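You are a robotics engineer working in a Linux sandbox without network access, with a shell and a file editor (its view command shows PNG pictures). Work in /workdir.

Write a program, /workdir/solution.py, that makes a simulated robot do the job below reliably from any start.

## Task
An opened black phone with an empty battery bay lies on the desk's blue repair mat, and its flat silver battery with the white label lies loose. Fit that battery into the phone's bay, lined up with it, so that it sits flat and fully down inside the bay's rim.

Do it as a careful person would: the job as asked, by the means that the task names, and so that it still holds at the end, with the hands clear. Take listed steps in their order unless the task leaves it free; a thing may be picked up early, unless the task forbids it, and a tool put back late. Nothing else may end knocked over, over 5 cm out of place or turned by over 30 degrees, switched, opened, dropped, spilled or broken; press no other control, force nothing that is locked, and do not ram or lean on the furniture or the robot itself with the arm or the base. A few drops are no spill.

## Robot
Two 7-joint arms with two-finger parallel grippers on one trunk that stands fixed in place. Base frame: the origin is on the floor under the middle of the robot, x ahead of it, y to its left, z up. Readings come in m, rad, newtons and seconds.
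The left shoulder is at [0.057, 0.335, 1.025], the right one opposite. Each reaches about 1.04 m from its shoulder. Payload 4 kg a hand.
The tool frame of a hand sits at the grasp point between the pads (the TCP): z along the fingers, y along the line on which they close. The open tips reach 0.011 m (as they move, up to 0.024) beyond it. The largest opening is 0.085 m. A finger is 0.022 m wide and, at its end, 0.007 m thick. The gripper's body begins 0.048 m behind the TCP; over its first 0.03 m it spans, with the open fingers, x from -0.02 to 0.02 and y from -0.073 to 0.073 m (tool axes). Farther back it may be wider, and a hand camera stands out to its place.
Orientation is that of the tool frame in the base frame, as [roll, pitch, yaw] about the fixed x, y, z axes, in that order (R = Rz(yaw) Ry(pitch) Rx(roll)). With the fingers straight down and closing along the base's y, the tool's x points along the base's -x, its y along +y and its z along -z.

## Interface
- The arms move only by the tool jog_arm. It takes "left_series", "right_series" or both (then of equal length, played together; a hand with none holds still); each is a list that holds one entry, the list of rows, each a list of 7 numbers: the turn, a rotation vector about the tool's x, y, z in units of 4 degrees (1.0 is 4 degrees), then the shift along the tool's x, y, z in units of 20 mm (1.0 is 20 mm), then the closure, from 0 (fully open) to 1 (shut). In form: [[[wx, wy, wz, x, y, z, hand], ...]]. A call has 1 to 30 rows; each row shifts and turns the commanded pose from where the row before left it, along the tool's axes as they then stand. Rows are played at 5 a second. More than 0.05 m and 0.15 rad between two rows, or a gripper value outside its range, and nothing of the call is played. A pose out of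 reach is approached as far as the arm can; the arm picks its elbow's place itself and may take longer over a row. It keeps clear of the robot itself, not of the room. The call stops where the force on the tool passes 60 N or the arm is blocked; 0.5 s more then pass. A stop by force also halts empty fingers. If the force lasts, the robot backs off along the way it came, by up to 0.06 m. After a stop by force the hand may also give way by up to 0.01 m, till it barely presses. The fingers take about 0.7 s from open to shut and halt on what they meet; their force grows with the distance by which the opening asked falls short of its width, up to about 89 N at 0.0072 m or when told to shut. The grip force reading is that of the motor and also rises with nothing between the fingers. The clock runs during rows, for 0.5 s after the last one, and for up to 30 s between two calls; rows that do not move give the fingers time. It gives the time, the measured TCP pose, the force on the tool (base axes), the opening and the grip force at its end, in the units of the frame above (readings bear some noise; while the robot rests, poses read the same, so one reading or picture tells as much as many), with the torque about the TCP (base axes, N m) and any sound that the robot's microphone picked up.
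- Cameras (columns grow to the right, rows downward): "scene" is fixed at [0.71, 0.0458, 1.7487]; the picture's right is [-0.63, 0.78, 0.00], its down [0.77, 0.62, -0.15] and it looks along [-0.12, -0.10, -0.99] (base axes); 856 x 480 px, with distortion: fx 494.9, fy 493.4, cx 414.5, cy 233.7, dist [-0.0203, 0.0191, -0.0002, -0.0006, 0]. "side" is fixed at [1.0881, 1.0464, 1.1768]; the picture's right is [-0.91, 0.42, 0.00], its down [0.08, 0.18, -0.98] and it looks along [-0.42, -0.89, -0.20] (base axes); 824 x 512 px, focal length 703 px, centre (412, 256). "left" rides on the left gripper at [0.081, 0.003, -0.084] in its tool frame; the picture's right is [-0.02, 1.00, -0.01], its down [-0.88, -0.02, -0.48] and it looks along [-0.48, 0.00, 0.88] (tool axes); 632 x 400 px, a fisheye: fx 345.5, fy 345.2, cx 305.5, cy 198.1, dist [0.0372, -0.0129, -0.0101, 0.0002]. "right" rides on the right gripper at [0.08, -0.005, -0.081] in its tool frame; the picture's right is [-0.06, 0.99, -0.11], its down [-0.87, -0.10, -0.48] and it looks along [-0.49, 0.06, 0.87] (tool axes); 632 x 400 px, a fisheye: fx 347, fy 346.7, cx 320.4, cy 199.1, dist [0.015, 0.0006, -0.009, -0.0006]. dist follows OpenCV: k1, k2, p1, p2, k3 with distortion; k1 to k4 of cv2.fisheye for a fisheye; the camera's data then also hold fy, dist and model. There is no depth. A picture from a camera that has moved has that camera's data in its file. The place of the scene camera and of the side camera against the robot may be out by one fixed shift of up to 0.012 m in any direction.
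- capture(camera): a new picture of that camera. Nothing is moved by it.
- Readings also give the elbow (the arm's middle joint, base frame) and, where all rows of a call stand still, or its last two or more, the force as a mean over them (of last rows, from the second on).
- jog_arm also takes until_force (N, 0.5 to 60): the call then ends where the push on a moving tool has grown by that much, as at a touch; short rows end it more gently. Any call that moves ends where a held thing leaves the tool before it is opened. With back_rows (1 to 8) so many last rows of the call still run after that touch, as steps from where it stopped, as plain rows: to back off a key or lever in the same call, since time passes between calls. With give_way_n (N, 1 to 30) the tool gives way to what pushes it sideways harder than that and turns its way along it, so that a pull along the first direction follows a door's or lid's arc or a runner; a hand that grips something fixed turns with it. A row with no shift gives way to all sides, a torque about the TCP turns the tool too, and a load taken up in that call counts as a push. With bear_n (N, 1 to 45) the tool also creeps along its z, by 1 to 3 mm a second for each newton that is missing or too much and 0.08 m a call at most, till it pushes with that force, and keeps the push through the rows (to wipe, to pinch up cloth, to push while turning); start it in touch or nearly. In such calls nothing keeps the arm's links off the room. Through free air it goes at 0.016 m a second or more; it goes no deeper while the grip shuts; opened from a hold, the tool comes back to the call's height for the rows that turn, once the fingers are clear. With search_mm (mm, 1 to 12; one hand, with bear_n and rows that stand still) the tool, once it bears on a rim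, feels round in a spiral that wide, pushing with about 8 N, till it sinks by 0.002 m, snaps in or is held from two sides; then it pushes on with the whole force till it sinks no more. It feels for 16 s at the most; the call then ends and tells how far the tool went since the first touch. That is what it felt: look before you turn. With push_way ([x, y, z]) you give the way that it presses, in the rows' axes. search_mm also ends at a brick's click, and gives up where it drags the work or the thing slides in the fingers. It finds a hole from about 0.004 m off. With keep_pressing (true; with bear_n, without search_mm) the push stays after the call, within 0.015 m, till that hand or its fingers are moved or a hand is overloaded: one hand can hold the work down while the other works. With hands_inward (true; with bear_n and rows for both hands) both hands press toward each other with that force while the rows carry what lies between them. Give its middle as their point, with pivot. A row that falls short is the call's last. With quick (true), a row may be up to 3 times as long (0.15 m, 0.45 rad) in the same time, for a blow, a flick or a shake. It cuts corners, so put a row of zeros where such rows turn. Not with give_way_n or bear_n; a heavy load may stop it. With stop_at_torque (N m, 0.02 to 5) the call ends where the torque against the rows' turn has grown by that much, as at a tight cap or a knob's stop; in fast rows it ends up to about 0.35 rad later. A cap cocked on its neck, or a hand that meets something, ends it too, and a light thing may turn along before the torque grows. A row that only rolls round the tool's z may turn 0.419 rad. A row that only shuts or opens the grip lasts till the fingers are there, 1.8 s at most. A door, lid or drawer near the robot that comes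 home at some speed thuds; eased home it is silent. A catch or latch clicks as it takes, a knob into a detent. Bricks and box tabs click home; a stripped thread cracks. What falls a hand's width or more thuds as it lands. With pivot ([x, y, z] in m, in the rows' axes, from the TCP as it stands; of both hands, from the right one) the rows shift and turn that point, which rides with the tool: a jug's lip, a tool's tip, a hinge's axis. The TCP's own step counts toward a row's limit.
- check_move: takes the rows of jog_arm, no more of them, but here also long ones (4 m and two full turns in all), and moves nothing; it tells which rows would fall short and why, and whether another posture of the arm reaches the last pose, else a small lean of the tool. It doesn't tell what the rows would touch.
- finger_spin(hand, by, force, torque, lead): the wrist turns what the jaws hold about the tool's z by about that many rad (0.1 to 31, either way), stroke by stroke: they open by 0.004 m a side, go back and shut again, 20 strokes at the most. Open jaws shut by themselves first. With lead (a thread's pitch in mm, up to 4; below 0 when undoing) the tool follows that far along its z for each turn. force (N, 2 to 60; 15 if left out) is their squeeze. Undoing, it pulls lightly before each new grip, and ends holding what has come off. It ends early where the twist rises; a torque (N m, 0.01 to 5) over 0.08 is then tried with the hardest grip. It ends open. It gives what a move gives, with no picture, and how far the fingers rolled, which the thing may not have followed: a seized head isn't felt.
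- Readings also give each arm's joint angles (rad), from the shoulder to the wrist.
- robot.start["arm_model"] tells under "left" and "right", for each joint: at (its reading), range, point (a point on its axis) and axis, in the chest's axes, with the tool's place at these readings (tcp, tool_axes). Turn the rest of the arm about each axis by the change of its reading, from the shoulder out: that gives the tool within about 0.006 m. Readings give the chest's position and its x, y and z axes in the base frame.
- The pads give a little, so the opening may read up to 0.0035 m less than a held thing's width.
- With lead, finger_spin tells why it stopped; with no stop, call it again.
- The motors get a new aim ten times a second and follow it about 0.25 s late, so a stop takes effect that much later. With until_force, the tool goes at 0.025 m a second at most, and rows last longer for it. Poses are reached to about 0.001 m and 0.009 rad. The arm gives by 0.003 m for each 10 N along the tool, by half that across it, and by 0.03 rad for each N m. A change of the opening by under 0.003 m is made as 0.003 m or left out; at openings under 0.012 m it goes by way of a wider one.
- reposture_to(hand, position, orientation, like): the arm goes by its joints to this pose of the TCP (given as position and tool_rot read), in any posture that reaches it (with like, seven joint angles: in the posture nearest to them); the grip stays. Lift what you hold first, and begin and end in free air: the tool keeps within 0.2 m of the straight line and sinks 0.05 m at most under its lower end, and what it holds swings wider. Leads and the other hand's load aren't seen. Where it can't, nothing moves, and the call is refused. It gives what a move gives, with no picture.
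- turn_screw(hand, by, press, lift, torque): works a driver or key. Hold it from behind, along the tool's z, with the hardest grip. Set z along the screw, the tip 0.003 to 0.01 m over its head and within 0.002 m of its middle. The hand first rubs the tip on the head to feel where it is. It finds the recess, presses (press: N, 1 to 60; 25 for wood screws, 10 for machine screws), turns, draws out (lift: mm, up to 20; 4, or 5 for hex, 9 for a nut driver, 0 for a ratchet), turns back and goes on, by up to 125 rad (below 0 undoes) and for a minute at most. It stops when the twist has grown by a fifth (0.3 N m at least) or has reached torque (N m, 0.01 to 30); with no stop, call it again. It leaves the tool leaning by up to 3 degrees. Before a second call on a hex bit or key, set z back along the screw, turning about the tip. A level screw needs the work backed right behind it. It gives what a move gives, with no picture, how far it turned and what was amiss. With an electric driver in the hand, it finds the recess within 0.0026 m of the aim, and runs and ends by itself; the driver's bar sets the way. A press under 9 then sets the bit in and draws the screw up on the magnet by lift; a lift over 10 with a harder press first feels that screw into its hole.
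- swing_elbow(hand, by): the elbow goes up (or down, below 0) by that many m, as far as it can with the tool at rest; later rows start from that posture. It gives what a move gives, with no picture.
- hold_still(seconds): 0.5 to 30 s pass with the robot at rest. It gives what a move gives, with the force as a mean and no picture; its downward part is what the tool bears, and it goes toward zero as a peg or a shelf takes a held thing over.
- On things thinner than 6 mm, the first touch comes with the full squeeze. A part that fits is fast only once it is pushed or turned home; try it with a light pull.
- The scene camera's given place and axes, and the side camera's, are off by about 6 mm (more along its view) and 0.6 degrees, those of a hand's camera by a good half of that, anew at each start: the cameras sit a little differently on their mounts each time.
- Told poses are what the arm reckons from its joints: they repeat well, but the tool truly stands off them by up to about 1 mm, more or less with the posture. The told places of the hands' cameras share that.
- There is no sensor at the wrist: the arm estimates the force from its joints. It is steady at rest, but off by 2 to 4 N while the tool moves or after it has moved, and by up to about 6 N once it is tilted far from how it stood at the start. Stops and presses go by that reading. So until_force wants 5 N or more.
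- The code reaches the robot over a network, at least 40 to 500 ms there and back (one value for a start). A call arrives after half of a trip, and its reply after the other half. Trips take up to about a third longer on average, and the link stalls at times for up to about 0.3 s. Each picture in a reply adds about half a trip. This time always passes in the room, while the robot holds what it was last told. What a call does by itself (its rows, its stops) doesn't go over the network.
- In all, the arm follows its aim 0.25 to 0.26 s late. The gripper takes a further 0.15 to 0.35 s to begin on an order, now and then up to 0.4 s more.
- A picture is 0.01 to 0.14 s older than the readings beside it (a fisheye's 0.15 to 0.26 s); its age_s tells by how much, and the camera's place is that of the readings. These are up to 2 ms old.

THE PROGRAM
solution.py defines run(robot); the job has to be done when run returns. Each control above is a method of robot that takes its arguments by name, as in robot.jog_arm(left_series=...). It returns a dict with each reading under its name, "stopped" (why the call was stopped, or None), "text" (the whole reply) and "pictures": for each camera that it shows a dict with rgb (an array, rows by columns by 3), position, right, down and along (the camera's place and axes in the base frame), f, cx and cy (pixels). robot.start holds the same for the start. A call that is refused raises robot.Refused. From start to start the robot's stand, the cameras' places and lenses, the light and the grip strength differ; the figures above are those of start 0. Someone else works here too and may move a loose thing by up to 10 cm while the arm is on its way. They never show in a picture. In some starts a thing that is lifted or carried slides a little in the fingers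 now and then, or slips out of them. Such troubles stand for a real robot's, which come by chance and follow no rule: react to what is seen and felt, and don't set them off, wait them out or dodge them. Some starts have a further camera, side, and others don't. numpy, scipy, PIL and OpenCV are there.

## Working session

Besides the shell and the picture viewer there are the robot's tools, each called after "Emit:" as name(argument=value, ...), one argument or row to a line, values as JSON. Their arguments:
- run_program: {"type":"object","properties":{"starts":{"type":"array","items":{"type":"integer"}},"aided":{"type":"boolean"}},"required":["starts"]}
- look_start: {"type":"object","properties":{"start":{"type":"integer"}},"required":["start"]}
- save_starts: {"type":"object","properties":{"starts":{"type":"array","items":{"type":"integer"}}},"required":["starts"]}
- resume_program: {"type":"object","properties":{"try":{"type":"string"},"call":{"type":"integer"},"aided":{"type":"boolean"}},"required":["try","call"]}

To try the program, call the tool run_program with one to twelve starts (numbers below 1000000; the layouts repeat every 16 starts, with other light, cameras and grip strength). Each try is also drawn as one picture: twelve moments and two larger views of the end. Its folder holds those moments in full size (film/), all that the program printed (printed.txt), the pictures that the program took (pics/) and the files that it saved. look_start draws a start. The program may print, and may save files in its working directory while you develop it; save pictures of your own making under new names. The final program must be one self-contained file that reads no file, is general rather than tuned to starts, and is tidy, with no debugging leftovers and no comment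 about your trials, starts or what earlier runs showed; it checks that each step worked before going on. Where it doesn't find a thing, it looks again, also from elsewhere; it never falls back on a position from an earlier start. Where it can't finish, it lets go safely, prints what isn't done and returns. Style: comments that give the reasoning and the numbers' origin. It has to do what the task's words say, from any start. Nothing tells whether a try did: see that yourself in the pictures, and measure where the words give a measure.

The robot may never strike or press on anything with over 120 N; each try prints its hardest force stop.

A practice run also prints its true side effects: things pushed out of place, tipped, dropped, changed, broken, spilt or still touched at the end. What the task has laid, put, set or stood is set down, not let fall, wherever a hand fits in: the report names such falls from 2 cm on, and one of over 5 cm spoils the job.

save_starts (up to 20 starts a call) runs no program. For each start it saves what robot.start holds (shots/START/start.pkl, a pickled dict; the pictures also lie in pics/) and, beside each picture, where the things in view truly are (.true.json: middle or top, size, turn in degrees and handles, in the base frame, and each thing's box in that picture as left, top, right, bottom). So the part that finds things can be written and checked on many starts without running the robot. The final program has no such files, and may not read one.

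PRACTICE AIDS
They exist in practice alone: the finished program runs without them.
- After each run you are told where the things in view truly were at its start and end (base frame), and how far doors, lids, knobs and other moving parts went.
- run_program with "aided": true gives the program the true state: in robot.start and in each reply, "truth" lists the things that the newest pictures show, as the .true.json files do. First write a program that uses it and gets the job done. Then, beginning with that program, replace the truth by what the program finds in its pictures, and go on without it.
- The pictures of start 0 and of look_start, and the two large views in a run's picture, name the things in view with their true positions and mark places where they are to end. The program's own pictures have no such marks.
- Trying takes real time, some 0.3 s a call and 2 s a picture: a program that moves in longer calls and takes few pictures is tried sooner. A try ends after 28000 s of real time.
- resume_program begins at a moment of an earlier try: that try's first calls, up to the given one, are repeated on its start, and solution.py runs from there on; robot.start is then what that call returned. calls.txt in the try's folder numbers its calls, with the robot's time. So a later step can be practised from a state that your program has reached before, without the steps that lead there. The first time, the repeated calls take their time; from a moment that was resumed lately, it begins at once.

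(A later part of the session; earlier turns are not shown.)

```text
truly, parts that move: mouse wheel turns from 0 (shut) to 360 (open) degrees: -0 at the start, -0 to -0 on the way, -0 at the end; laptop's Space key slides from 0 (shut) to 1 (open) mm: -0 at the start, -0 to -0 on the way, -0 at the end; laptop's Alt key slides from 0 (shut) to 1 (open) mm: -0 at the start, -0 to -0 on the way, -0 at the end; column clamp knob turns from 0 (shut) to 90 (open) degrees: 0 at the start, 0 to 0 on the way, 0 at the end; microscope focus block slides from -81 (shut) to 95 (open) mm: -0.1 at the start, -0.2 to -0.1 on the way, -0.2 at the end; focus knob turns from -108 (shut) to 360 (open) degrees: -4.7 at the start, -8.1 to -4.7 on the way, -8.1 at the end; left desk drawer slides from 0 (shut) to 296 (open) mm: 0 at the start, 0 to 0 on the way, 0 at the end; microscope head slides from -11 (shut) to 38 (open) mm: -0.9 at the start, -0.9 to -0.9 on the way, -0.9 at the end
Looking again: the arm was stopped on its way (stopped in row 9 (right hand): the held thing left the tool; the commanded pose is now the measured one).
Looking again: the battery has moved.
Looking again: the battery has moved.
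Not done: the battery is not fitted into the phone's bay, as the phone is out of sight.
rel [ 118.34 -114.9    21.2     9.58    6.89   25.4 ] k 0.945 drop 2.8 felt 0.0 pics 18

start 203: the program ran to its end; ended at 70 s after 40 calls; force stops 0; side effects: none; picture: runs/010_start203/film.png
truly, at the start (base frame, m): old phone battery middle [0.593, 0.59, 0.727], turned -96.0 degrees; phone's battery bay top [0.547, 0.457, 0.727], turned -96.0 degrees; alcohol bottle cap middle [0.659, 0.769, 0.88], turned -6.0 degrees; opened phone middle [0.548, 0.467, 0.73], turned -96.0 degrees; alcohol bottle middle [0.659, 0.769, 0.801], turned -6.0 degrees; SIM tray middle [0.647, 0.694, 0.727], turned -107.0 degrees; bubble wrap sleeve middle [0.713, 0.585, 0.776], its own corners [[0.649, 0.603, 0.726], [0.687, 0.523, 0.726], [0.776, 0.566, 0.827], [0.737, 0.646, 0.827]], 77% lying open; phone back cover middle [0.659, 0.679, 0.728], turned -95.0 degrees; microscope head middle [0.776, 0.638, 0.921], slid to -0.0004 (shut -0.011, open 0.037); silicone repair mat middle [0.667, 0.538, 0.727], turned -94.0 degrees; microscope focus block middle [0.758, 0.521, 0.892], slid to -0.0001 (shut -0.079, open 0.093); cased phone middle [0.697, 0.482, 0.795], turned -94.0 degrees; focus knob middle [0.759, 0.535, 0.872], turned to -3.4 degrees (shut -108.0, open 360.0); zoom knob middle [0.788, 0.694, 0.932], turned to 0.0 degrees (shut 0.0, open 180.0); column clamp knob middle [0.753, 0.455, 0.873], turned to 0.0 degrees (shut 0.0, open 90.0); yellow-capped screwdriver middle [0.558, 0.359, 0.729], turned -163.0 degrees
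truly, at the end (base frame, m): old phone battery middle [0.547, 0.456, 0.73], turned -96.0 degrees; phone's battery bay top [0.547, 0.457, 0.727], turned -96.0 degrees; opened phone middle [0.548, 0.467, 0.73], turned -96.0 degrees; cased phone middle [0.697, 0.482, 0.795], turned -94.0 degrees; yellow-capped screwdriver middle [0.558, 0.359, 0.729], turned -163.0 degrees; bamboo toothbrush middle [0.601, 0.358, 0.731], turned 23.0 degrees; column clamp knob middle [0.753, 0.455, 0.872], turned to 0.0 degrees (shut 0.0, open 90.0); green screwdriver middle [0.604, 0.348, 0.728], turned -160.0 degrees; silicone repair mat middle [0.667, 0.538, 0.727], turned -94.0 degrees; microscope focus block middle [0.758, 0.521, 0.891], slid to -0.0003 (shut -0.079, open 0.093); focus knob middle [0.759, 0.535, 0.871], turned to -7.7 degrees (shut -108.0, open 360.0); bubble wrap sleeve middle [0.713, 0.585, 0.776], its own corners [[0.649, 0.603, 0.726], [0.687, 0.523, 0.726], [0.776, 0.566, 0.827], [0.737, 0.646, 0.827]], 77% lying open; front camera module middle [0.707, 0.363, 0.727], turned -46.0 degrees; long paper cutting middle [0.626, 0.277, 0.724], its own corners [[0.602, 0.303, 0.722], [0.633, 0.241, 0.725], [0.64, 0.249, 0.725], [0.624, 0.303, 0.722]], 100% lying open; flux bottle cap middle [0.761, 0.536, 0.775], turned -96.0 degrees; curved paper cutting middle [0.537, 0.261, 0.725], its own corners [[0.521, 0.261, 0.725], [0.519, 0.257, 0.725], [0.555, 0.254, 0.725], [0.554, 0.268, 0.725]], 100% lying open
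truly, parts that move: microscope head slides from -11 (shut) to 37 (open) mm: -0.4 at the start, -0.4 to -0.4 on the way, -0.4 at the end; microscope focus block slides from -79 (shut) to 93 (open) mm: -0.1 at the start, -0.3 to -0.1 on the way, -0.3 at the end; focus knob turns from -108 (shut) to 360 (open) degrees: -3.4 at the start, -7.7 to -3.4 on the way, -7.7 at the end; zoom knob turns from 0 (shut) to 180 (open) degrees: 0 at the start, 0 to 0 on the way, 0 at the end; column clamp knob turns from 0 (shut) to 90 (open) degrees: 0 at the start, 0 to 0 on the way, 0 at the end; left desk drawer slides from 0 (shut) to 287 (open) mm: 0 at the start, 0 to 0 on the way, 0 at the end
The battery sits flat in the phone's bay.
rel [-0.67 -0.06  2.43 -0.28  0.15  0.03] k 0.921 drop -4.5 felt -1.3 pics 12

start 204: the program ran to its end; ended at 72 s after 39 calls; force stops 0; side effects: none; picture: runs/010_start204/film.png
truly, at the start (base frame, m): old phone battery middle [0.811, 0.036, 0.756], turned -134.0 degrees; phone's battery bay top [0.688, -0.044, 0.755], turned -134.0 degrees; computer mouse middle [0.535, -0.285, 0.768], turned -130.0 degrees; curved paper cutting middle [0.555, -0.199, 0.753], its own corners [[0.541, -0.189, 0.753], [0.537, -0.191, 0.753], [0.565, -0.216, 0.753], [0.573, -0.204, 0.753]], 100% lying open; mouse pad middle [0.536, -0.314, 0.751], turned -134.0 degrees; plastic pry sheet middle [0.594, -0.237, 0.753], its own corners [[0.597, -0.206, 0.753], [0.563, -0.237, 0.753], [0.61, -0.278, 0.753], [0.635, -0.24, 0.753]], 100% lying open; pointed paper cutting middle [0.586, -0.299, 0.753], its own corners [[0.577, -0.288, 0.753], [0.568, -0.298, 0.753], [0.599, -0.306, 0.753], [0.599, -0.305, 0.753]], 100%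 lying open; long paper cutting middle [0.638, -0.243, 0.752], its own corners [[0.635, -0.206, 0.75], [0.621, -0.277, 0.753], [0.632, -0.275, 0.753], [0.652, -0.22, 0.75]], 100% lying open; yellow-capped screwdriver middle [0.635, -0.131, 0.757], turned 159.0 degrees; green screwdriver middle [0.666, -0.171, 0.757], turned 162.0 degrees; bamboo toothbrush middle [0.669, -0.16, 0.76], turned -15.0 degrees; mouse cord middle [0.559, -0.451, 0.758]; laptop's Space key middle [0.737, -0.419, 0.821], slid to -0.0 (shut 0.0, open 0.001); laptop's AltGr key middle [0.694, -0.464, 0.821], slid to -0.0 (shut 0.0, open 0.001); laptop middle [0.722, -0.431, 0.812], turned -134.0 degrees; laptop's Menu key middle [0.68, -0.479, 0.821], slid to -0.0 (shut 0.0, open 0.001)
truly, at the end (base frame, m): old phone battery middle [0.688, -0.044, 0.758], turned -134.0 degrees; phone's battery bay top [0.688, -0.044, 0.755], turned -134.0 degrees; opened phone middle [0.695, -0.036, 0.758], turned -134.0 degrees; cased phone middle [0.828, -0.12, 0.825], turned -132.0 degrees; yellow-capped screwdriver middle [0.635, -0.131, 0.757], turned 159.0 degrees; bamboo toothbrush middle [0.669, -0.16, 0.76], turned -15.0 degrees; green screwdriver middle [0.666, -0.171, 0.757], turned 162.0 degrees; column clamp knob middle [0.856, -0.177, 0.907], turned to 0.0 degrees (shut 0.0, open 90.0); silicone repair mat middle [0.839, -0.055, 0.755], turned -132.0 degrees; microscope focus block middle [0.903, -0.127, 0.927], slid to -0.0003 (shut -0.082, open 0.097); focus knob middle [0.913, -0.116, 0.906], turned to -10.3 degrees (shut -108.0, open 360.0); bubble wrap sleeve middle [0.907, -0.045, 0.806], its own corners [[0.866, 0.011, 0.755], [0.846, -0.08, 0.755], [0.947, -0.101, 0.859], [0.966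, -0.01, 0.86]], 76% lying open; front camera module middle [0.76, -0.224, 0.755], turned -84.0 degrees; long paper cutting middle [0.638, -0.243, 0.752], its own corners [[0.635, -0.206, 0.75], [0.621, -0.277, 0.753], [0.632, -0.275, 0.753], [0.652, -0.22, 0.75]], 100% lying open; curved paper cutting middle [0.555, -0.199, 0.753], its own corners [[0.541, -0.189, 0.753], [0.537, -0.191, 0.753], [0.565, -0.216, 0.753], [0.573, -0.204, 0.753]], 100% lying open; flux bottle cap middle [0.915, -0.116, 0.806], turned -134.0 degrees
truly, parts that move: laptop's Space key slides from 0 (shut) to 1 (open) mm: -0 at the start, -0 to -0 on the way, -0 at the end; laptop's AltGr key slides from 0 (shut) to 1 (open) mm: -0 at the start, -0 to -0 on the way, -0 at the end; laptop's Menu key slides from 0 (shut) to 1 (open) mm: -0 at the start, -0 to -0 on the way, -0 at the end; column clamp knob turns from 0 (shut) to 90 (open) degrees: 0 at the start, 0 to 0 on the way, 0 at the end; microscope focus block slides from -82 (shut) to 97 (open) mm: -0.1 at the start, -0.3 to -0.1 on the way, -0.3 at the end; focus knob turns from -108 (shut) to 360 (open) degrees: -3.3 at the start, -10.3 to -3.3 on the way, -10.3 at the end; left desk drawer slides from 0 (shut) to 300 (open) mm: 0 at the start, 0 to 0 on the way, 0 at the end
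The battery sits flat in the phone's bay.
rel [ 0.4  -0.09  2.84 -0.23  0.1  -0.2 ] k 0.963 drop -0.2 felt 1.4 pics 13

start 205: the program ran to its end; ended at 75 s after 45 calls; force stops 0; side effects: none; picture: runs/010_start205/film.png
truly, at the start (base frame, m): old phone battery middle [0.8, -0.036, 0.749], turned -140.0 degrees; phone's battery bay top [0.671, -0.101, 0.749], turned -140.0 degrees; mouse wheel middle [0.513, -0.335, 0.764], turned to 0.0 degrees (shut 0.0, open 360.0); computer mouse middle [0.497, -0.318, 0.762], turned -136.0 degrees; mouse pad middle [0.494, -0.346, 0.745], turned -140.0 degrees; curved paper cutting middle [0.525, -0.237, 0.746], its own corners [[0.513, -0.225, 0.746], [0.509, -0.227, 0.746], [0.533, -0.254, 0.746], [0.542, -0.244, 0.746]], 100% lying open; pointed paper cutting middle [0.545, -0.337, 0.746], its own corners [[0.537, -0.326, 0.746], [0.527, -0.335, 0.746], [0.557, -0.345, 0.746], [0.558, -0.344, 0.746]], 100% lying open; plastic pry sheet middle [0.559, -0.279, 0.747], its own corners [[0.565, -0.248, 0.747], [0.529, -0.275, 0.747], [0.571, -0.319, 0.747], [0.599, -0.285, 0.747]], 100% lying open; long paper cutting middle [0.601, -0.289, 0.746], its own corners [[0.602, -0.252, 0.744], [0.581, -0.32, 0.747], [0.592, -0.319, 0.746], [0.618, -0.268, 0.744]], 100% lying open; mouse cord middle [0.503, -0.48, 0.751]; yellow-capped screwdriver middle [0.61, -0.18, 0.751], turned 152.0 degrees; green screwdriver middle [0.636, -0.221, 0.75], turned 156.0 degrees; laptop's AltGr key middle [0.632, -0.51, 0.813], slid to -0.0 (shut 0.0, open 0.001); laptop's Menu key middle [0.617, -0.523, 0.813], slid to -0.0 (shut 0.0, open 0.001); bamboo toothbrush middle [0.641, -0.211, 0.753], turned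 -22.0 degrees; laptop's Del key middle [0.602, -0.535, 0.813], slid to -0.0 (shut 0.0, open 0.001)
truly, at the end (base frame, m): old phone battery middle [0.671, -0.101, 0.752], turned -140.0 degrees; phone's battery bay top [0.671, -0.1, 0.749], turned -140.0 degrees; opened phone middle [0.679, -0.094, 0.752], turned -140.0 degrees; cased phone middle [0.799, -0.189, 0.819], turned -138.0 degrees; yellow-capped screwdriver middle [0.61, -0.18, 0.751], turned 152.0 degrees; bamboo toothbrush middle [0.641, -0.211, 0.753], turned -22.0 degrees; green screwdriver middle [0.636, -0.221, 0.75], turned 156.0 degrees; column clamp knob middle [0.821, -0.248, 0.897], turned to 0.0 degrees (shut 0.0, open 90.0); silicone repair mat middle [0.817, -0.127, 0.749], turned -139.0 degrees; microscope focus block middle [0.872, -0.204, 0.917], slid to -0.0003 (shut -0.08, open 0.095); focus knob middle [0.882, -0.195, 0.896], turned to -9.7 degrees (shut -108.0, open 360.0); bubble wrap sleeve middle [0.884, -0.125, 0.799], its own corners [[0.85, -0.066, 0.748], [0.822, -0.152, 0.748], [0.917, -0.184, 0.851], [0.945, -0.098, 0.851]], 77% lying open; front camera module middle [0.722, -0.283, 0.749], turned -90.0 degrees; long paper cutting middle [0.601, -0.289, 0.746], its own corners [[0.602, -0.252, 0.744], [0.581, -0.32, 0.747], [0.592, -0.319, 0.746], [0.618, -0.268, 0.744]], 100% lying open; curved paper cutting middle [0.525, -0.237, 0.746], its own corners [[0.513, -0.225, 0.746], [0.509, -0.227, 0.746], [0.533, -0.254, 0.746], [0.542, -0.244, 0.746]], 100% lying open; flux bottle cap middle [0.885, -0.195, 0.796], turned -140.0 degrees
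truly, parts that move: mouse wheel turns from 0 (shut) to 360 (open) degrees: 0 at the start, 0 to 0 on the way, 0 at the end; laptop's AltGr key slides from 0 (shut) to 1 (open) mm: -0 at the start, -0 to -0 on the way, -0 at the end; laptop's Menu key slides from 0 (shut) to 1 (open) mm: -0 at the start, -0 to -0 on the way, -0 at the end; laptop's Del key slides from 0 (shut) to 1 (open) mm: -0 at the start, -0 to -0 on the way, -0 at the end; column clamp knob turns from 0 (shut) to 90 (open) degrees: 0 at the start, 0 to 0 on the way, 0 at the end; microscope focus block slides from -80 (shut) to 95 (open) mm: -0.1 at the start, -0.3 to -0.1 on the way, -0.3 at the end; focus knob turns from -108 (shut) to 360 (open) degrees: -2.9 at the start, -9.7 to -2.9 on the way, -9.7 at the end; left desk drawer slides from 0 (shut) to 293 (open) mm: 0 at the start, 0 to 0 on the way, 0 at the end
The battery sits flat in the phone's bay.
rel [-0.49  0.01  2.94 -0.32  0.23 -0.27] k 0.944 drop -1.2 felt -1.5 pics 14

start 206: the program ran to its end; ended at 75 s after 42 calls; force stops 0; side effects: none; picture: runs/010_start206/film.png
truly, at the start (base frame, m): old phone battery middle [0.839, 0.019, 0.813], turned -134.0 degrees; phone's battery bay top [0.705, -0.066, 0.812], turned -134.0 degrees; computer mouse middle [0.539, -0.325, 0.826], turned -130.0 degrees; mouse wheel middle [0.559, -0.341, 0.829], turned to 0.0 degrees (shut 0.0, open 360.0); curved paper cutting middle [0.56, -0.232, 0.81], its own corners [[0.546, -0.221, 0.81], [0.541, -0.223, 0.81], [0.571, -0.251, 0.81], [0.58, -0.238, 0.81]], 100% lying open; mouse pad middle [0.539, -0.356, 0.808], turned -134.0 degrees; plastic pry sheet middle [0.603, -0.274, 0.81], its own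 corners [[0.606, -0.24, 0.81], [0.569, -0.274, 0.81], [0.62, -0.318, 0.81], [0.647, -0.277, 0.81]], 100% lying open; pointed paper cutting middle [0.594, -0.338, 0.81], its own corners [[0.583, -0.328, 0.81], [0.575, -0.34, 0.81], [0.609, -0.345, 0.81], [0.609, -0.343, 0.81]], 100% lying open; long paper cutting middle [0.65, -0.28, 0.809], its own corners [[0.647, -0.24, 0.806], [0.631, -0.317, 0.81], [0.643, -0.315, 0.81], [0.666, -0.256, 0.807]], 100% lying open; yellow-capped screwdriver middle [0.647, -0.16, 0.814], turned 158.0 degrees; opened phone middle [0.713, -0.058, 0.815], turned -134.0 degrees; bamboo toothbrush middle [0.684, -0.191, 0.817], turned -16.0 degrees; green screwdriver middle [0.68, -0.202, 0.814], turned 161.0 degrees; mouse cord middle [0.568, -0.5, 0.815]
truly, at the end (base frame, m): old phone battery middle [0.705, -0.067, 0.815], turned -134.0 degrees; phone's battery bay top [0.705, -0.066, 0.812], turned -134.0 degrees; opened phone middle [0.713, -0.058, 0.815], turned -134.0 degrees; cased phone middle [0.856, -0.149, 0.887], turned -132.0 degrees; yellow-capped screwdriver middle [0.647, -0.16, 0.814], turned 158.0 degrees; bamboo toothbrush middle [0.684, -0.191, 0.817], turned -16.0 degrees; green screwdriver middle [0.68, -0.202, 0.814], turned 161.0 degrees; silicone repair mat middle [0.868, -0.079, 0.812], turned -133.0 degrees; column clamp knob middle [0.886, -0.214, 0.976], turned to 0.0 degrees (shut 0.0, open 90.0); microscope focus block middle [0.938, -0.161, 0.997], slid to -0.0006 (shut -0.089, open 0.104); focus knob middle [0.949, -0.15, 0.975], turned to -19.0 degrees (shut -108.0, open 360.0); bubble wrap sleeve middle [0.944, -0.07, 0.865], its own corners [[0.898, -0.008, 0.812], [0.875, -0.106, 0.812], [0.987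, -0.131, 0.921], [1.011, -0.033, 0.92]], 80% lying open; front camera module middle [0.781, -0.261, 0.812], turned -84.0 degrees; long paper cutting middle [0.65, -0.28, 0.809], its own corners [[0.647, -0.24, 0.806], [0.631, -0.317, 0.81], [0.643, -0.315, 0.81], [0.666, -0.256, 0.807]], 100% lying open; curved paper cutting middle [0.56, -0.232, 0.81], its own corners [[0.546, -0.221, 0.81], [0.541, -0.223, 0.81], [0.571, -0.251, 0.81], [0.58, -0.238, 0.81]], 100% lying open; flux bottle cap middle [0.952, -0.149, 0.863], turned -135.0 degrees
truly, parts that move: mouse wheel turns from 0 (shut) to 360 (open) degrees: 0 at the start, 0 to 0 on the way, 0 at the end; column clamp knob turns from 0 (shut) to 90 (open) degrees: 0 at the start, 0 to 0 on the way, 0 at the end; microscope focus block slides from -89 (shut) to 104 (open) mm: -0.4 at the start, -0.6 to -0.4 on the way, -0.6 at the end; focus knob turns from -108 (shut) to 360 (open) degrees: -12.5 at the start, -19 to -12.5 on the way, -19 at the end; left desk drawer slides from 0 (shut) to 323 (open) mm: 0 at the start, 0 to 0 on the way, 0 at the end
The battery sits flat in the phone's bay.
rel [-0.59 -0.01  2.76 -0.16 -0.21 -0.08] k 1.036 drop 0.2 felt -1.7 pics 13

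start 207: the program ran to its end; ended at 74 s after 40 calls; force stops 0; side effects: none; picture: runs/010_start207/film.png
truly, at the start (base frame, m): old phone battery middle [0.825, 0.033, 0.822], turned -133.0 degrees; phone's battery bay top [0.691, -0.055, 0.822], turned -133.0 degrees; computer mouse middle [0.526, -0.319, 0.836], turned -129.0 degrees; curved paper cutting middle [0.546, -0.225, 0.819], its own corners [[0.532, -0.214, 0.819], [0.527, -0.217, 0.819], [0.557, -0.244, 0.819], [0.566, -0.231, 0.819]], 100% lying open; mouse wheel middle [0.546, -0.336, 0.839], turned to -0.0 degrees (shut 0.0, open 360.0); mouse pad middle [0.526, -0.351, 0.817], turned -133.0 degrees; plastic pry sheet middle [0.59, -0.267, 0.819], its own corners [[0.592, -0.233, 0.819], [0.556, -0.267, 0.819], [0.608, -0.311, 0.819], [0.634, -0.269, 0.819]], 100% lying open; pointed paper cutting middle [0.581, -0.334, 0.819], its own corners [[0.571, -0.323, 0.819], [0.562, -0.333, 0.819], [0.596, -0.342, 0.819], [0.596, -0.34, 0.819]], 100% lying open; long paper cutting middle [0.638, -0.273, 0.818], its own corners [[0.634, -0.232, 0.816], [0.619, -0.31, 0.819], [0.631, -0.308, 0.819], [0.653, -0.248, 0.816]], 100% lying open; yellow-capped screwdriver middle [0.633, -0.151, 0.824], turned 159.0 degrees; bamboo toothbrush middle [0.671, -0.182, 0.826], turned -15.0 degrees; green screwdriver middle [0.667, -0.193, 0.823], turned 162.0 degrees; mouse cord middle [0.557, -0.496, 0.824]
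truly, at the end (base frame, m): old phone battery middle [0.691, -0.055, 0.824], turned -134.0 degrees; phone's battery bay top [0.691, -0.055, 0.822], turned -133.0 degrees; opened phone middle [0.699, -0.047, 0.824], turned -133.0 degrees; cased phone middle [0.844, -0.137, 0.899], turned -131.0 degrees; yellow-capped screwdriver middle [0.633, -0.151, 0.824], turned 159.0 degrees; bamboo toothbrush middle [0.671, -0.182, 0.826], turned -15.0 degrees; green screwdriver middle [0.667, -0.193, 0.823], turned 162.0 degrees; silicone repair mat middle [0.856, -0.066, 0.821], turned -132.0 degrees; column clamp knob middle [0.876, -0.199, 0.987], turned to 0.0 degrees (shut 0.0, open 90.0); microscope focus block middle [0.926, -0.144, 1.009], slid to -0.0003 (shut -0.09, open 0.106); focus knob middle [0.937, -0.132, 0.986], turned to -6.0 degrees (shut -108.0, open 360.0); bubble wrap sleeve middle [0.93, -0.055, 0.877], its own corners [[0.885, 0.007, 0.821], [0.864, -0.093, 0.821], [0.974, -0.116, 0.935], [0.994, -0.016, 0.936]], 76% lying open; front camera module middle [0.77, -0.251, 0.821], turned -83.0 degrees; long paper cutting middle [0.638, -0.273, 0.818], its own corners [[0.634, -0.232, 0.816], [0.619, -0.31, 0.819], [0.631, -0.308, 0.819], [0.653, -0.248, 0.816]], 100% lying open; curved paper cutting middle [0.546, -0.225, 0.819], its own corners [[0.532, -0.214, 0.819], [0.527, -0.217, 0.819], [0.557, -0.244, 0.819], [0.566, -0.231, 0.819]], 100% lying open; flux bottle cap middle [0.939, -0.132, 0.876], turned -133.0 degrees
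truly, parts that move: mouse wheel turns from 0 (shut) to 360 (open) degrees: -0 at the start, -0 to -0 on the way, -0 at the end; column clamp knob turns from 0 (shut) to 90 (open) degrees: 0 at the start, 0 to 0 on the way, 0 at the end; microscope focus block slides from -90 (shut) to 106 (open) mm: -0.1 at the start, -0.3 to -0.1 on the way, -0.3 at the end; focus knob turns from -108 (shut) to 360 (open) degrees: -3 at the start, -6 to -3 on the way, -6 at the end; left desk drawer slides from 0 (shut) to 327 (open) mm: 0 at the start, 0 to 0 on the way, 0 at the end
The battery sits flat in the phone's bay.
rel [ 0.18 -0.11  2.81 -0.12  0.05 -0.22] k 1.059 drop -2.0 felt -1.3 pics 12

start 209: the program ran to its end; ended at 163 s after 94 calls; force stops 0; side effects: none; picture: runs/010_start209/film.png
truly, at the start (base frame, m): old phone battery middle [0.841, 0.082, 0.823], turned -134.0 degrees; phone's battery bay top [0.706, -0.004, 0.823], turned -134.0 degrees; computer mouse middle [0.538, -0.265, 0.837], turned -130.0 degrees; mouse wheel middle [0.558, -0.282, 0.84], turned to -0.0 degrees (shut 0.0, open 360.0); curved paper cutting middle [0.56, -0.172, 0.82], its own corners [[0.545, -0.16, 0.82], [0.541, -0.163, 0.82], [0.57, -0.19, 0.82], [0.579, -0.178, 0.82]], 100% lying open; mouse pad middle [0.538, -0.297, 0.818], turned -134.0 degrees; plastic pry sheet middle [0.603, -0.214, 0.82], its own corners [[0.606, -0.18, 0.82], [0.569, -0.214, 0.82], [0.62, -0.258, 0.82], [0.647, -0.217, 0.82]], 100% lying open; pointed paper cutting middle [0.593, -0.281, 0.82], its own corners [[0.583, -0.269, 0.82], [0.574, -0.28, 0.82], [0.607, -0.289, 0.82], [0.608, -0.287, 0.82]], 100% lying open; long paper cutting middle [0.65,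 -0.22, 0.819], its own corners [[0.647, -0.18, 0.817], [0.631, -0.257, 0.82], [0.643, -0.255, 0.82], [0.666, -0.196, 0.817]], 100% lying open; yellow-capped screwdriver middle [0.648, -0.099, 0.825], turned 158.0 degrees; green screwdriver middle [0.681, -0.142, 0.825], turned 161.0 degrees; bamboo toothbrush middle [0.685, -0.13, 0.827], turned -16.0 degrees; mouse cord middle [0.567, -0.442, 0.825]; opened phone middle [0.714, 0.004, 0.826], turned -134.0 degrees; laptop's AltGr key middle [0.709, -0.462, 0.894], slid to -0.0 (shut 0.0, open 0.002); laptop's Menu key middle [0.694, -0.478, 0.894], slid to -0.0 (shut 0.0, open 0.002)
truly, at the end (base frame, m): old phone battery middle [0.707, -0.004, 0.826], turned -134.0 degrees; phone's battery bay top [0.706, -0.004, 0.823], turned -134.0 degrees; opened phone middle [0.714, 0.004, 0.826], turned -134.0 degrees; cased phone middle [0.858, -0.087, 0.9], turned -132.0 degrees; yellow-capped screwdriver middle [0.648, -0.099, 0.825], turned 158.0 degrees; bamboo toothbrush middle [0.685, -0.13, 0.827], turned -16.0 degrees; green screwdriver middle [0.681, -0.142, 0.825], turned 161.0 degrees; silicone repair mat middle [0.87, -0.017, 0.823], turned -133.0 degrees; column clamp knob middle [0.889, -0.15, 0.987], turned to 0.0 degrees (shut 0.0, open 90.0); microscope focus block middle [0.94, -0.096, 1.009], slid to -0.0007 (shut -0.089, open 0.105); focus knob middle [0.95, -0.085, 0.986], turned to -23.5 degrees (shut -108.0, open 360.0); bubble wrap sleeve middle [0.945, -0.007, 0.878], its own corners [[0.9, 0.055, 0.822], [0.878, -0.044, 0.822], [0.988, -0.069, 0.936], [1.009, 0.03, 0.937]], 76% lying open; front camera module middle [0.783, -0.201, 0.822], turned -84.0 degrees; long paper cutting middle [0.65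, -0.22, 0.819], its own corners [[0.647, -0.18, 0.817], [0.631, -0.257, 0.82], [0.643, -0.255, 0.82], [0.666, -0.196, 0.817]], 100% lying open; curved paper cutting middle [0.56, -0.172, 0.82], its own corners [[0.545, -0.16, 0.82], [0.541, -0.163, 0.82], [0.57, -0.19, 0.82], [0.579, -0.178, 0.82]], 100% lying open; flux bottle cap middle [0.953, -0.084, 0.879], turned -134.0 degrees
truly, parts that move: mouse wheel turns from 0 (shut) to 360 (open) degrees: -0 at the start, -0 to -0 on the way, -0 at the end; laptop's AltGr key slides from 0 (shut) to 2 (open) mm: -0 at the start, -0 to -0 on the way, -0 at the end; laptop's Menu key slides from 0 (shut) to 2 (open) mm: -0 at the start, -0 to -0 on the way, -0 at the end; column clamp knob turns from 0 (shut) to 90 (open) degrees: 0 at the start, 0 to 0 on the way, 0 at the end; microscope focus block slides from -89 (shut) to 105 (open) mm: -0.1 at the start, -0.7 to -0.1 on the way, -0.7 at the end; focus knob turns from -108 (shut) to 360 (open) degrees: -3.1 at the start, -23.5 to -3.1 on the way, -23.5 at the end; left desk drawer slides from 0 (shut) to 326 (open) mm: 0 at the start, 0 to 0 on the way, 0 at the end
Looking again: the mat was not felt beside the battery.
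Looking again: the mat was not felt beside the battery.
Looking again: the mat was not felt beside the battery.
Looking again: the mat was not felt beside the battery.
The battery sits flat in the phone's bay.
rel [ 0.58 -0.21  2.67 -0.07 -0.15 -0.1 ] k 1.044 drop 6.6 felt -2.5 pics 27

start 210: the program ran to its end; ended at 159 s after 99 calls; force stops 0; side effects: none; picture: runs/010_start210/film.png
truly, at the start (base frame, m): old phone battery middle [0.812, 0.017, 0.839], turned -137.0 degrees; phone's battery bay top [0.671, -0.064, 0.839], turned -137.0 degrees; computer mouse middle [0.487, -0.322, 0.853], turned -133.0 degrees; curved paper cutting middle [0.513, -0.228, 0.836], its own corners [[0.499, -0.215, 0.836], [0.494, -0.217, 0.836], [0.523, -0.247, 0.836], [0.533, -0.235, 0.836]], 100% lying open; plastic pry sheet middle [0.555, -0.273, 0.836], its own corners [[0.56, -0.238, 0.836], [0.521, -0.271, 0.836], [0.57, -0.318, 0.836], [0.6, -0.278, 0.836]], 100% lying open; mouse pad middle [0.485, -0.354, 0.834], turned -137.0 degrees; pointed paper cutting middle [0.542, -0.34, 0.836], its own corners [[0.532, -0.328, 0.836], [0.522, -0.338, 0.836], [0.556, -0.349, 0.836], [0.557, -0.348, 0.836]], 100% lying open; long paper cutting middle [0.603, -0.282, 0.835], its own corners [[0.602, -0.24, 0.832], [0.582, -0.318, 0.836], [0.594, -0.317, 0.836], [0.62, -0.257, 0.833]], 100% lying open; yellow-capped screwdriver middle [0.606, -0.157, 0.841], turned 155.0 degrees; bamboo toothbrush middle [0.643, -0.191, 0.843], turned -18.0 degrees; green screwdriver middle [0.638, -0.203, 0.84], turned 159.0 degrees; opened phone middle [0.679, -0.056, 0.841], turned -137.0 degrees; mouse cord middle [0.507, -0.503, 0.841]; front camera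 module middle [0.739, -0.268, 0.838], turned -87.0 degrees
truly, at the end (base frame, m): old phone battery middle [0.671, -0.065, 0.841], turned -137.0 degrees; phone's battery bay top [0.671, -0.064, 0.839], turned -137.0 degrees; opened phone middle [0.68, -0.056, 0.841], turned -137.0 degrees; cased phone middle [0.821, -0.156, 0.917], turned -135.0 degrees; yellow-capped screwdriver middle [0.606, -0.157, 0.841], turned 155.0 degrees; bamboo toothbrush middle [0.643, -0.191, 0.843], turned -18.0 degrees; green screwdriver middle [0.638, -0.203, 0.84], turned 159.0 degrees; silicone repair mat middle [0.837, -0.085, 0.838], turned -135.0 degrees; column clamp knob middle [0.85, -0.222, 1.007], turned to 0.0 degrees (shut 0.0, open 90.0); microscope focus block middle [0.904, -0.168, 1.029], slid to -0.0005 (shut -0.091, open 0.108); focus knob middle [0.916, -0.157, 1.006], turned to -16.5 degrees (shut -108.0, open 360.0); bubble wrap sleeve middle [0.914, -0.078, 0.895], its own corners [[0.871, -0.013, 0.838], [0.844, -0.113, 0.838], [0.955, -0.143, 0.954], [0.981, -0.043, 0.955]], 76% lying open; front camera module middle [0.739, -0.268, 0.838], turned -87.0 degrees; long paper cutting middle [0.603, -0.282, 0.835], its own corners [[0.602, -0.24, 0.832], [0.582, -0.318, 0.836], [0.594, -0.317, 0.836], [0.62, -0.257, 0.833]], 100% lying open; curved paper cutting middle [0.513, -0.228, 0.836], its own corners [[0.499, -0.215, 0.836], [0.494, -0.217, 0.836], [0.523, -0.247, 0.836], [0.533, -0.235, 0.836]], 100% lying open; flux bottle cap middle [0.918, -0.157, 0.896], turned -137.0 degrees
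truly, parts that move: column clamp knob turns from 0 (shut) to 90 (open) degrees: 0 at the start, 0 to 0 on the way, 0 at the end; microscope focus block slides from -91 (shut) to 108 (open) mm: -0.1 at the start, -0.5 to -0.1 on the way, -0.5 at the end; focus knob turns from -108 (shut) to 360 (open) degrees: -3.5 at the start, -16.5 to -3.5 on the way, -16.5 at the end; left desk drawer slides from 0 (shut) to 333 (open) mm: 0 at the start, 0 to 0 on the way, 0 at the end
Looking again: the arm was stopped on its way (stopped in row 5 (right hand): the held thing left the tool; the commanded pose is now the measured one).
Looking again: the arm was stopped on its way (stopped in row 13 (right hand): the held thing left the tool; the commanded pose is now the measured one).
Looking again: the arm was stopped on its way (stopped in row 11 (right hand): the held thing left the tool; the commanded pose is now the measured one).
The battery sits flat in the phone's bay.
rel [-0.45  0.12  2.58 -0.54 -0.06 -0.44] k 1.067 drop 1.6 felt -1.2 pics 31
```

```bash
cd /workdir; cat runs/010_start201/trace.txt | cut -c1-190; echo; sed -n 1,28p runs/010_start209/trace.txt | cut -c1-190; echo; grep -n "" runs/010_start202/trace.txt | sed -n '22,200p' | grep -v PIC | cut -c1-170
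```

```text
   0.0 #-1 left [510.3  186.7  962.6  179.97   0.   179.97] w 85.3 g 0.0 F [0.0, 0.0, 0.0] q [1.5 0.4 1.2 2.5] 
   0.0 #0 right [ 567.3  -318.9   978.6  -179.98    0.11  179.91] w 85.3 g 0.0 F [0.0, 0.0, 0.0] q [ 1.4 -0.5  1.3 -2.8] 
   0.0 #1 PIC 0
   0.0 > measure_scale
   6.2   #2 right [ 602.2  -257.7   956.    173.26   -4.87  143.7 ] w 85.3 g 0.1 F [0.6, 1.5, 1.0] q [ 1.3 -1.4  2.  -3.1] 
   7.0   #3 right [ 601.8  -256.6   956.2   173.26   -4.98  143.7 ] w 85.3 g 0.1 F [0.8, 0.7, 0.1] q [ 1.3 -1.4  2.  -3.1] 
   7.0   !! measure_scale Setback('the arm does not reach its place')

   0.0 #-1 left [ 477.3   261.3  1054.    179.79    0.17  179.91] w 85.1 g 0.2 F [0.0, 0.0, 0.0] q [1.5 0.3 1.4 2.7] 
   0.0 #0 right [ 419.1  -189.6  1097.1   179.79   -0.11 -179.98] w 85.1 g 0.1 F [0.0, 0.0, 0.0] q [1.5 0.2 1.5 2.5] 
   0.0 #1 PIC 0
   0.0 > measure_scale
   9.4   #2 right [708.7    2.1  961.4  179.91 -25.1   45.49] w 85.1 g 0.0 F [-0.2, -1.2, -1.0] q [1.  0.  0.9 0.4] 
   9.4   #3 PIC 1
   9.4   phone [700.93  -1.68 826.38   0.3    0.21  45.69] sup 0.97 fits 42 rel [161.96 -41.36  -4.81  -0.3   -0.21  -0.13] misfit 103.05 hi -7.2
   9.4   > inspect
  11.7     #4 right [702.4   -0.2  877.4  179.91 -24.98  45.49] w 85.1 g 0.0 F [2.4, -1.0, -0.2] q [1.2 0.  0.7 0.4] 
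  11.7     #5 PIC 2
  11.7     phone [701.95  -1.98 826.76   0.42   0.54  45.65] sup 0.97 fits 2 rel [161.51 -40.33  -4.18  -0.42  -0.54  -0.09] misfit 102.76 hi -6.2
  11.7 > pick_up
  13.3   #6 right [702.5   -0.2  877.5  179.91 -25.1   45.49] w 85.1 g 0.1 F [2.4, -1.0, -0.3] q [1.2 0.  0.7 0.4] 
  13.3   > inspect
  16.1     #7 right [ 841.5    84.    877.6  -179.62  -37.87   45.49] w 85.1 g 0.0 F [1.5, -1.2, -1.0] q [0.5 0.  0.8 0.4] 
  16.1     #8 PIC 3
  16.1     battery [835.42  82.38 827.48   0.26   0.5   45.79] sup 1.00 fits 18 in hand [ -35.04   -2.96   36.26 -180.    -38.38   -0.07] k 1.044 drop 0.0
  18.3   #9 right [834.9   80.9  864.   179.91 -35.81  45.78] w 85.1 g 0.0 F [0.2, -1.2, -0.3] q [0.5 0.  0.8 0.4] 
  18.3   #10 PIC 4
  18.3   battery [835.62  83.02 827.17   0.23   0.39  45.76] sup 1.00 fits 2 in hand [ -19.91   -1.02   31.05 -179.66  -36.2    -0.05] k 1.044 drop 0.0
  26.2   #11 right [ 834.8    81.    835.9  -179.91  -35.98   45.72] w 82.3 g 0.8 F [0.1, -1.7, 4.0] q [0.5 0.  0.8 0.4] 
  27.9   #12 right [ 834.9    81.    835.6  -179.91  -36.1    45.66] w 82.8 g 3.0 F [-1.6, -3.0, 7.6] q [0.5 0.  0.8 0.4] 
  27.9   !! pick_up Setback('the mat was not felt beside the battery')
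  27.9 > put_down
  27.9   > release
  29.5     #13 right [ 835.     81.    835.7  -179.91  -36.1    45.66] w 82.8 g 2.7 F [-1.6, -2.9, 7.7] q [0.5 0.  0.8 0.4] 
  32.0     #14 right [ 834.2    80.6   859.9  -179.98  -35.92   45.72] w 82.3 g 0.1 F [0.7, -3.9, -0.7] q [0.5 0.  0.8 0.4] 
  32.0 > look_at_bay

23:  25.4   battery [803.95  17.41 752.93  -0.15  -0.16  45.98] sup 0.99 fits 2 in hand [ -7.91   0.21  12.82 179.81 -24.94   0.05] k 0.945 drop 0.0
24:  27.0   #13 right [ 805.1    18.7   773.2  -179.98  -25.1    46.01] w 76.5 g 0.0 F [-0.5, 1.7, -2.7] q [0.6 0.2 0.9 0.4] 
25:  28.2   #14 right [ 805.3    18.8   774.1  -179.98  -25.1    46.01] w 76.5 g 0.0 F [-0.9, 0.3, -1.7] q [0.6 0.2 0.9 0.4] 
26:  30.2   #15 right [805.5   18.4  775.1  179.91 -25.1   46.01] w 60.0 g 18.5 F [0.8, -1.0, 0.7] q [0.6 0.2 0.9 0.4] 
27:  30.2 > carry
29:  30.2   battery [802.68  18.58 750.03  -0.1   -0.17  46.08] sup 1.00 fits 2 in hand [ -12.29   -2.19   21.92 -179.97  -24.93   -0.12] k 0.945 drop 2.8
30:  32.4   #17 right [805.2   19.1  790.4  179.91 -24.98  46.01] w 60.0 g 18.8 F [-0.9, 0.0, -2.1] q [0.6 0.2 0.9 0.4] 
31:  33.6   #18 right [805.    18.   792.2  179.91 -24.98  46.01] w 60.0 g 19.2 F [-0.4, 0.4, -3.0] q [0.6 0.2 0.9 0.4] 
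32:  34.8   #19 right [805.1   18.1  790.9  179.91 -24.87  46.01] w 60.0 g 19.0 F [0.0, 0.6, -1.9] q [0.6 0.2 0.9 0.4] 
33:  36.0   #20 right [805.4   18.3  792.1  179.91 -24.98  46.01] w 60.0 g 19.0 F [-0.5, 0.9, -1.5] q [0.6 0.2 0.9 0.4] 
35:  36.0   battery [802.36  18.47 767.03  -0.06  -0.24  46.1 ] sup 0.99 fits 2 in hand [ -12.39   -2.34   21.88 -179.92  -24.74   -0.14] k 0.945 drop 2.8
36:  42.8   #22 right [708.2  -45.   792.1  179.91 -24.98  46.01] w 60.0 g 18.8 F [0.7, 0.2, -1.0] q [1.3 0.2 0.5 0.4] 
37:  44.9   #23 right [685.1  -58.9  793.2  179.91 -25.1   46.01] w 51.2 g 0.1 F [0.3, 0.7, -0.8] q [1.4 0.2 0.4 0.4] stopped in row 9 (right hand): the held thing left t
38:  44.9   !! carry Setback('the arm was stopped on its way (stopped in row 9 (right hand): the held thing left the tool; the commanded pose is now the measured one)')
39:  44.9 > put_down
40:  44.9   > release
41:  46.9     #24 right [685.1  -59.   793.1  179.91 -25.1   46.12] w 77.2 g 0.0 F [0.5, 0.6, -0.9] q [1.4 0.2 0.4 0.4] 
42:  48.5     #25 right [685.   -59.1  823.2  179.91 -25.1   46.01] w 77.2 g 0.2 F [-2.2, 2.1, -0.5] q [1.4 0.2 0.5 0.4] 
43:  48.5 > look_at_bay
44:  48.5   > inspect
45:  50.0     #26 right [682.4  -59.2  802.3  179.91 -25.1   46.12] w 77.2 g 0.0 F [-0.5, 0.1, 0.0] q [1.4 0.2 0.5 0.4] 
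47:  50.0     battery [683.98 -61.19 766.96   0.05   0.37  45.93] sup 0.71 fits 18 in hand [ -15.3     2.47   31.87 -179.93  -25.47    0.17] k 0.945 drop 2.8
48:  50.0     phone [682.02 -60.9  749.98   0.17   0.01  45.9 ] sup 0.93 fits 2 rel [ 1.15 -1.56 16.98 -0.12  0.36  0.03] misfit 1.45 hi 14.9
49:  50.0 > pick_up
50:  51.9   #28 right [682.5  -59.2  802.4  179.91 -25.1   46.12] w 77.2 g 0.0 F [-0.6, 0.0, -0.1] q [1.4 0.2 0.5 0.4] 
51:  51.9   > inspect
52:  53.1     #29 right [ 685.6   -60.2   818.9  -179.91  -24.98   45.89] w 77.2 g 0.0 F [0.0, -0.9, -0.8] q [1.4 0.2 0.5 0.4] 
54:  53.1     battery [684.54 -61.45 768.84  -0.33   0.19  45.99] sup 0.73 fits 2 in hand [-22.62   0.19  44.68 179.62 -25.18  -0.07] k 0.945 drop 2.8
55:  55.1   #31 right [ 685.8   -60.2   806.2  -179.91  -24.98   45.89] w 77.2 g 0.1 F [1.2, -0.1, 0.7] q [1.4 0.2 0.5 0.4] 
57:  55.1   battery [684.16 -61.39 767.51  -0.28   0.36  45.97] sup 0.71 fits 2 in hand [-18.15  -0.3   34.22 179.65 -25.34  -0.04] k 0.945 drop 2.8
58:  60.7   #33 right [ 686.2   -59.8   784.4  -179.91  -24.98   45.89] w 77.2 g 0.0 F [0.0, 1.3, -0.4] q [1.4 0.2 0.4 0.4] 
60:  60.7   battery [689.36 -55.97 765.53  -0.35   0.46  46.  ] sup 0.71 fits 18 in hand [ -3.48  -0.37  19.19 179.6  -25.44  -0.08] k 0.945 drop 2.8
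61:  60.7   !! pick_up Setback('the battery has moved')
62:  60.7 > put_down
63:  60.7   > release
64:  62.6     #35 right [ 686.2   -59.8   784.4  -179.91  -24.98   45.89] w 77.2 g 0.2 F [0.0, 1.2, -0.5] q [1.4 0.2 0.4 0.4] 
65:  64.4     #36 right [ 686.6   -59.3   814.5  -179.91  -24.98   45.89] w 77.2 g 0.0 F [-0.1, 0.6, -0.9] q [1.4 0.2 0.5 0.4] 
66:  64.4 > look_at_bay
67:  64.4   > inspect
68:  65.6     #37 right [ 682.9   -59.4   802.1  -179.91  -24.98   45.89] w 77.2 g 0.0 F [-1.2, 2.1, -0.6] q [1.4 0.2 0.5 0.4] 
70:  65.6     battery [684.13 -61.49 766.98  -0.04   0.38  45.95] sup 0.71 fits 18 in hand [-15.42   2.38  31.56 179.89 -25.36  -0.02] k 0.945 drop 2.8
71:  65.6     phone [682.04 -61.13 750.04   0.17  -0.04  45.89] sup 0.90 fits 2 rel [ 1.21 -1.69 16.94 -0.21  0.42  0.06] misfit 1.60 hi 14.9
72:  65.6 > pick_up
73:  67.6   #39 right [ 683.    -59.4   802.2  -179.91  -24.98   45.89] w 77.2 g 0.1 F [-1.3, 2.1, -0.6] q [1.4 0.2 0.5 0.4] 
74:  67.6   > inspect
75:  68.8     #40 right [685.4  -60.3  819.9  179.62 -24.81  46.01] w 77.2 g 0.0 F [-1.2, 1.0, -1.8] q [1.4 0.2 0.5 0.4] 
77:  68.8     battery [684.34 -61.21 768.73  -0.22   0.05  45.97] sup 0.73 fits 2 in hand [ -22.74   -0.43   45.86 -179.82  -24.86   -0.13] k 0.945 drop 2.8
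78:  70.8   #42 right [685.2  -60.1  805.4  179.97 -25.15  45.89] w 77.2 g 0.0 F [-0.9, 0.6, 0.9] q [1.4 0.2 0.5 0.4] 
80:  70.8   battery [846.95 -56.18 770.98   9.72   6.79  71.31] sup 0.80 fits 27 in hand [  89.82  113.37   80.27 -158.18  -29.2   -29.25] k 0.945 drop 2.8
81:  70.8   !! pick_up Setback('the battery has moved')
82:  70.8 > put_down
83:  70.8   > release
84:  73.0     #44 right [685.3  -60.1  805.5  179.97 -25.15  45.89] w 77.2 g 0.1 F [-0.9, 0.7, 1.0] q [1.4 0.2 0.5 0.4] 
85:  74.8     #45 right [685.4  -60.4  835.6  179.97 -25.15  45.89] w 77.2 g 0.1 F [-2.1, 1.8, -1.2] q [1.4 0.2 0.5 0.4] 
86:  74.8 > look_at_bay
87:  74.8   > inspect
88:  76.2     #46 right [ 682.8   -59.7   802.6  -179.91  -25.1    45.89] w 77.2 g 0.0 F [-2.0, 0.1, 0.8] q [1.4 0.2 0.5 0.4] 
90:  76.2     phone None sup 0.46 fits 27 rel [ 118.34 -114.9    21.2     9.58    6.89   25.4 ] misfit 119.60 hi 28.8
91:  79.0     #48 right [ 683.7   -59.6   891.8  -179.91  -25.1    45.78] w 77.2 g 0.1 F [-0.3, 1.1, -1.7] q [1.3 0.1 0.7 0.4] 
93:  79.0     phone None sup 0.48 fits 27 rel [ 118.34 -114.9    21.2     9.58    6.89   25.4 ] misfit 119.60 hi 28.8
94:  82.1     #50 right [ 684.3   -60.   1011.9  -179.91  -25.1    45.78] w 77.2 g 0.1 F [-0.7, 1.0, -0.7] q [1.1 0.1 1.  0.4] 
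96:  82.1     phone None sup 0.49 fits 27 rel [ 118.34 -114.9    21.2     9.58    6.89   25.4 ] misfit 119.60 hi 28.8
97:  82.1     !! inspect Setback('the phone is out of sight')
98:  82.1   !! look_at_bay Setback('the phone is out of sight')
```

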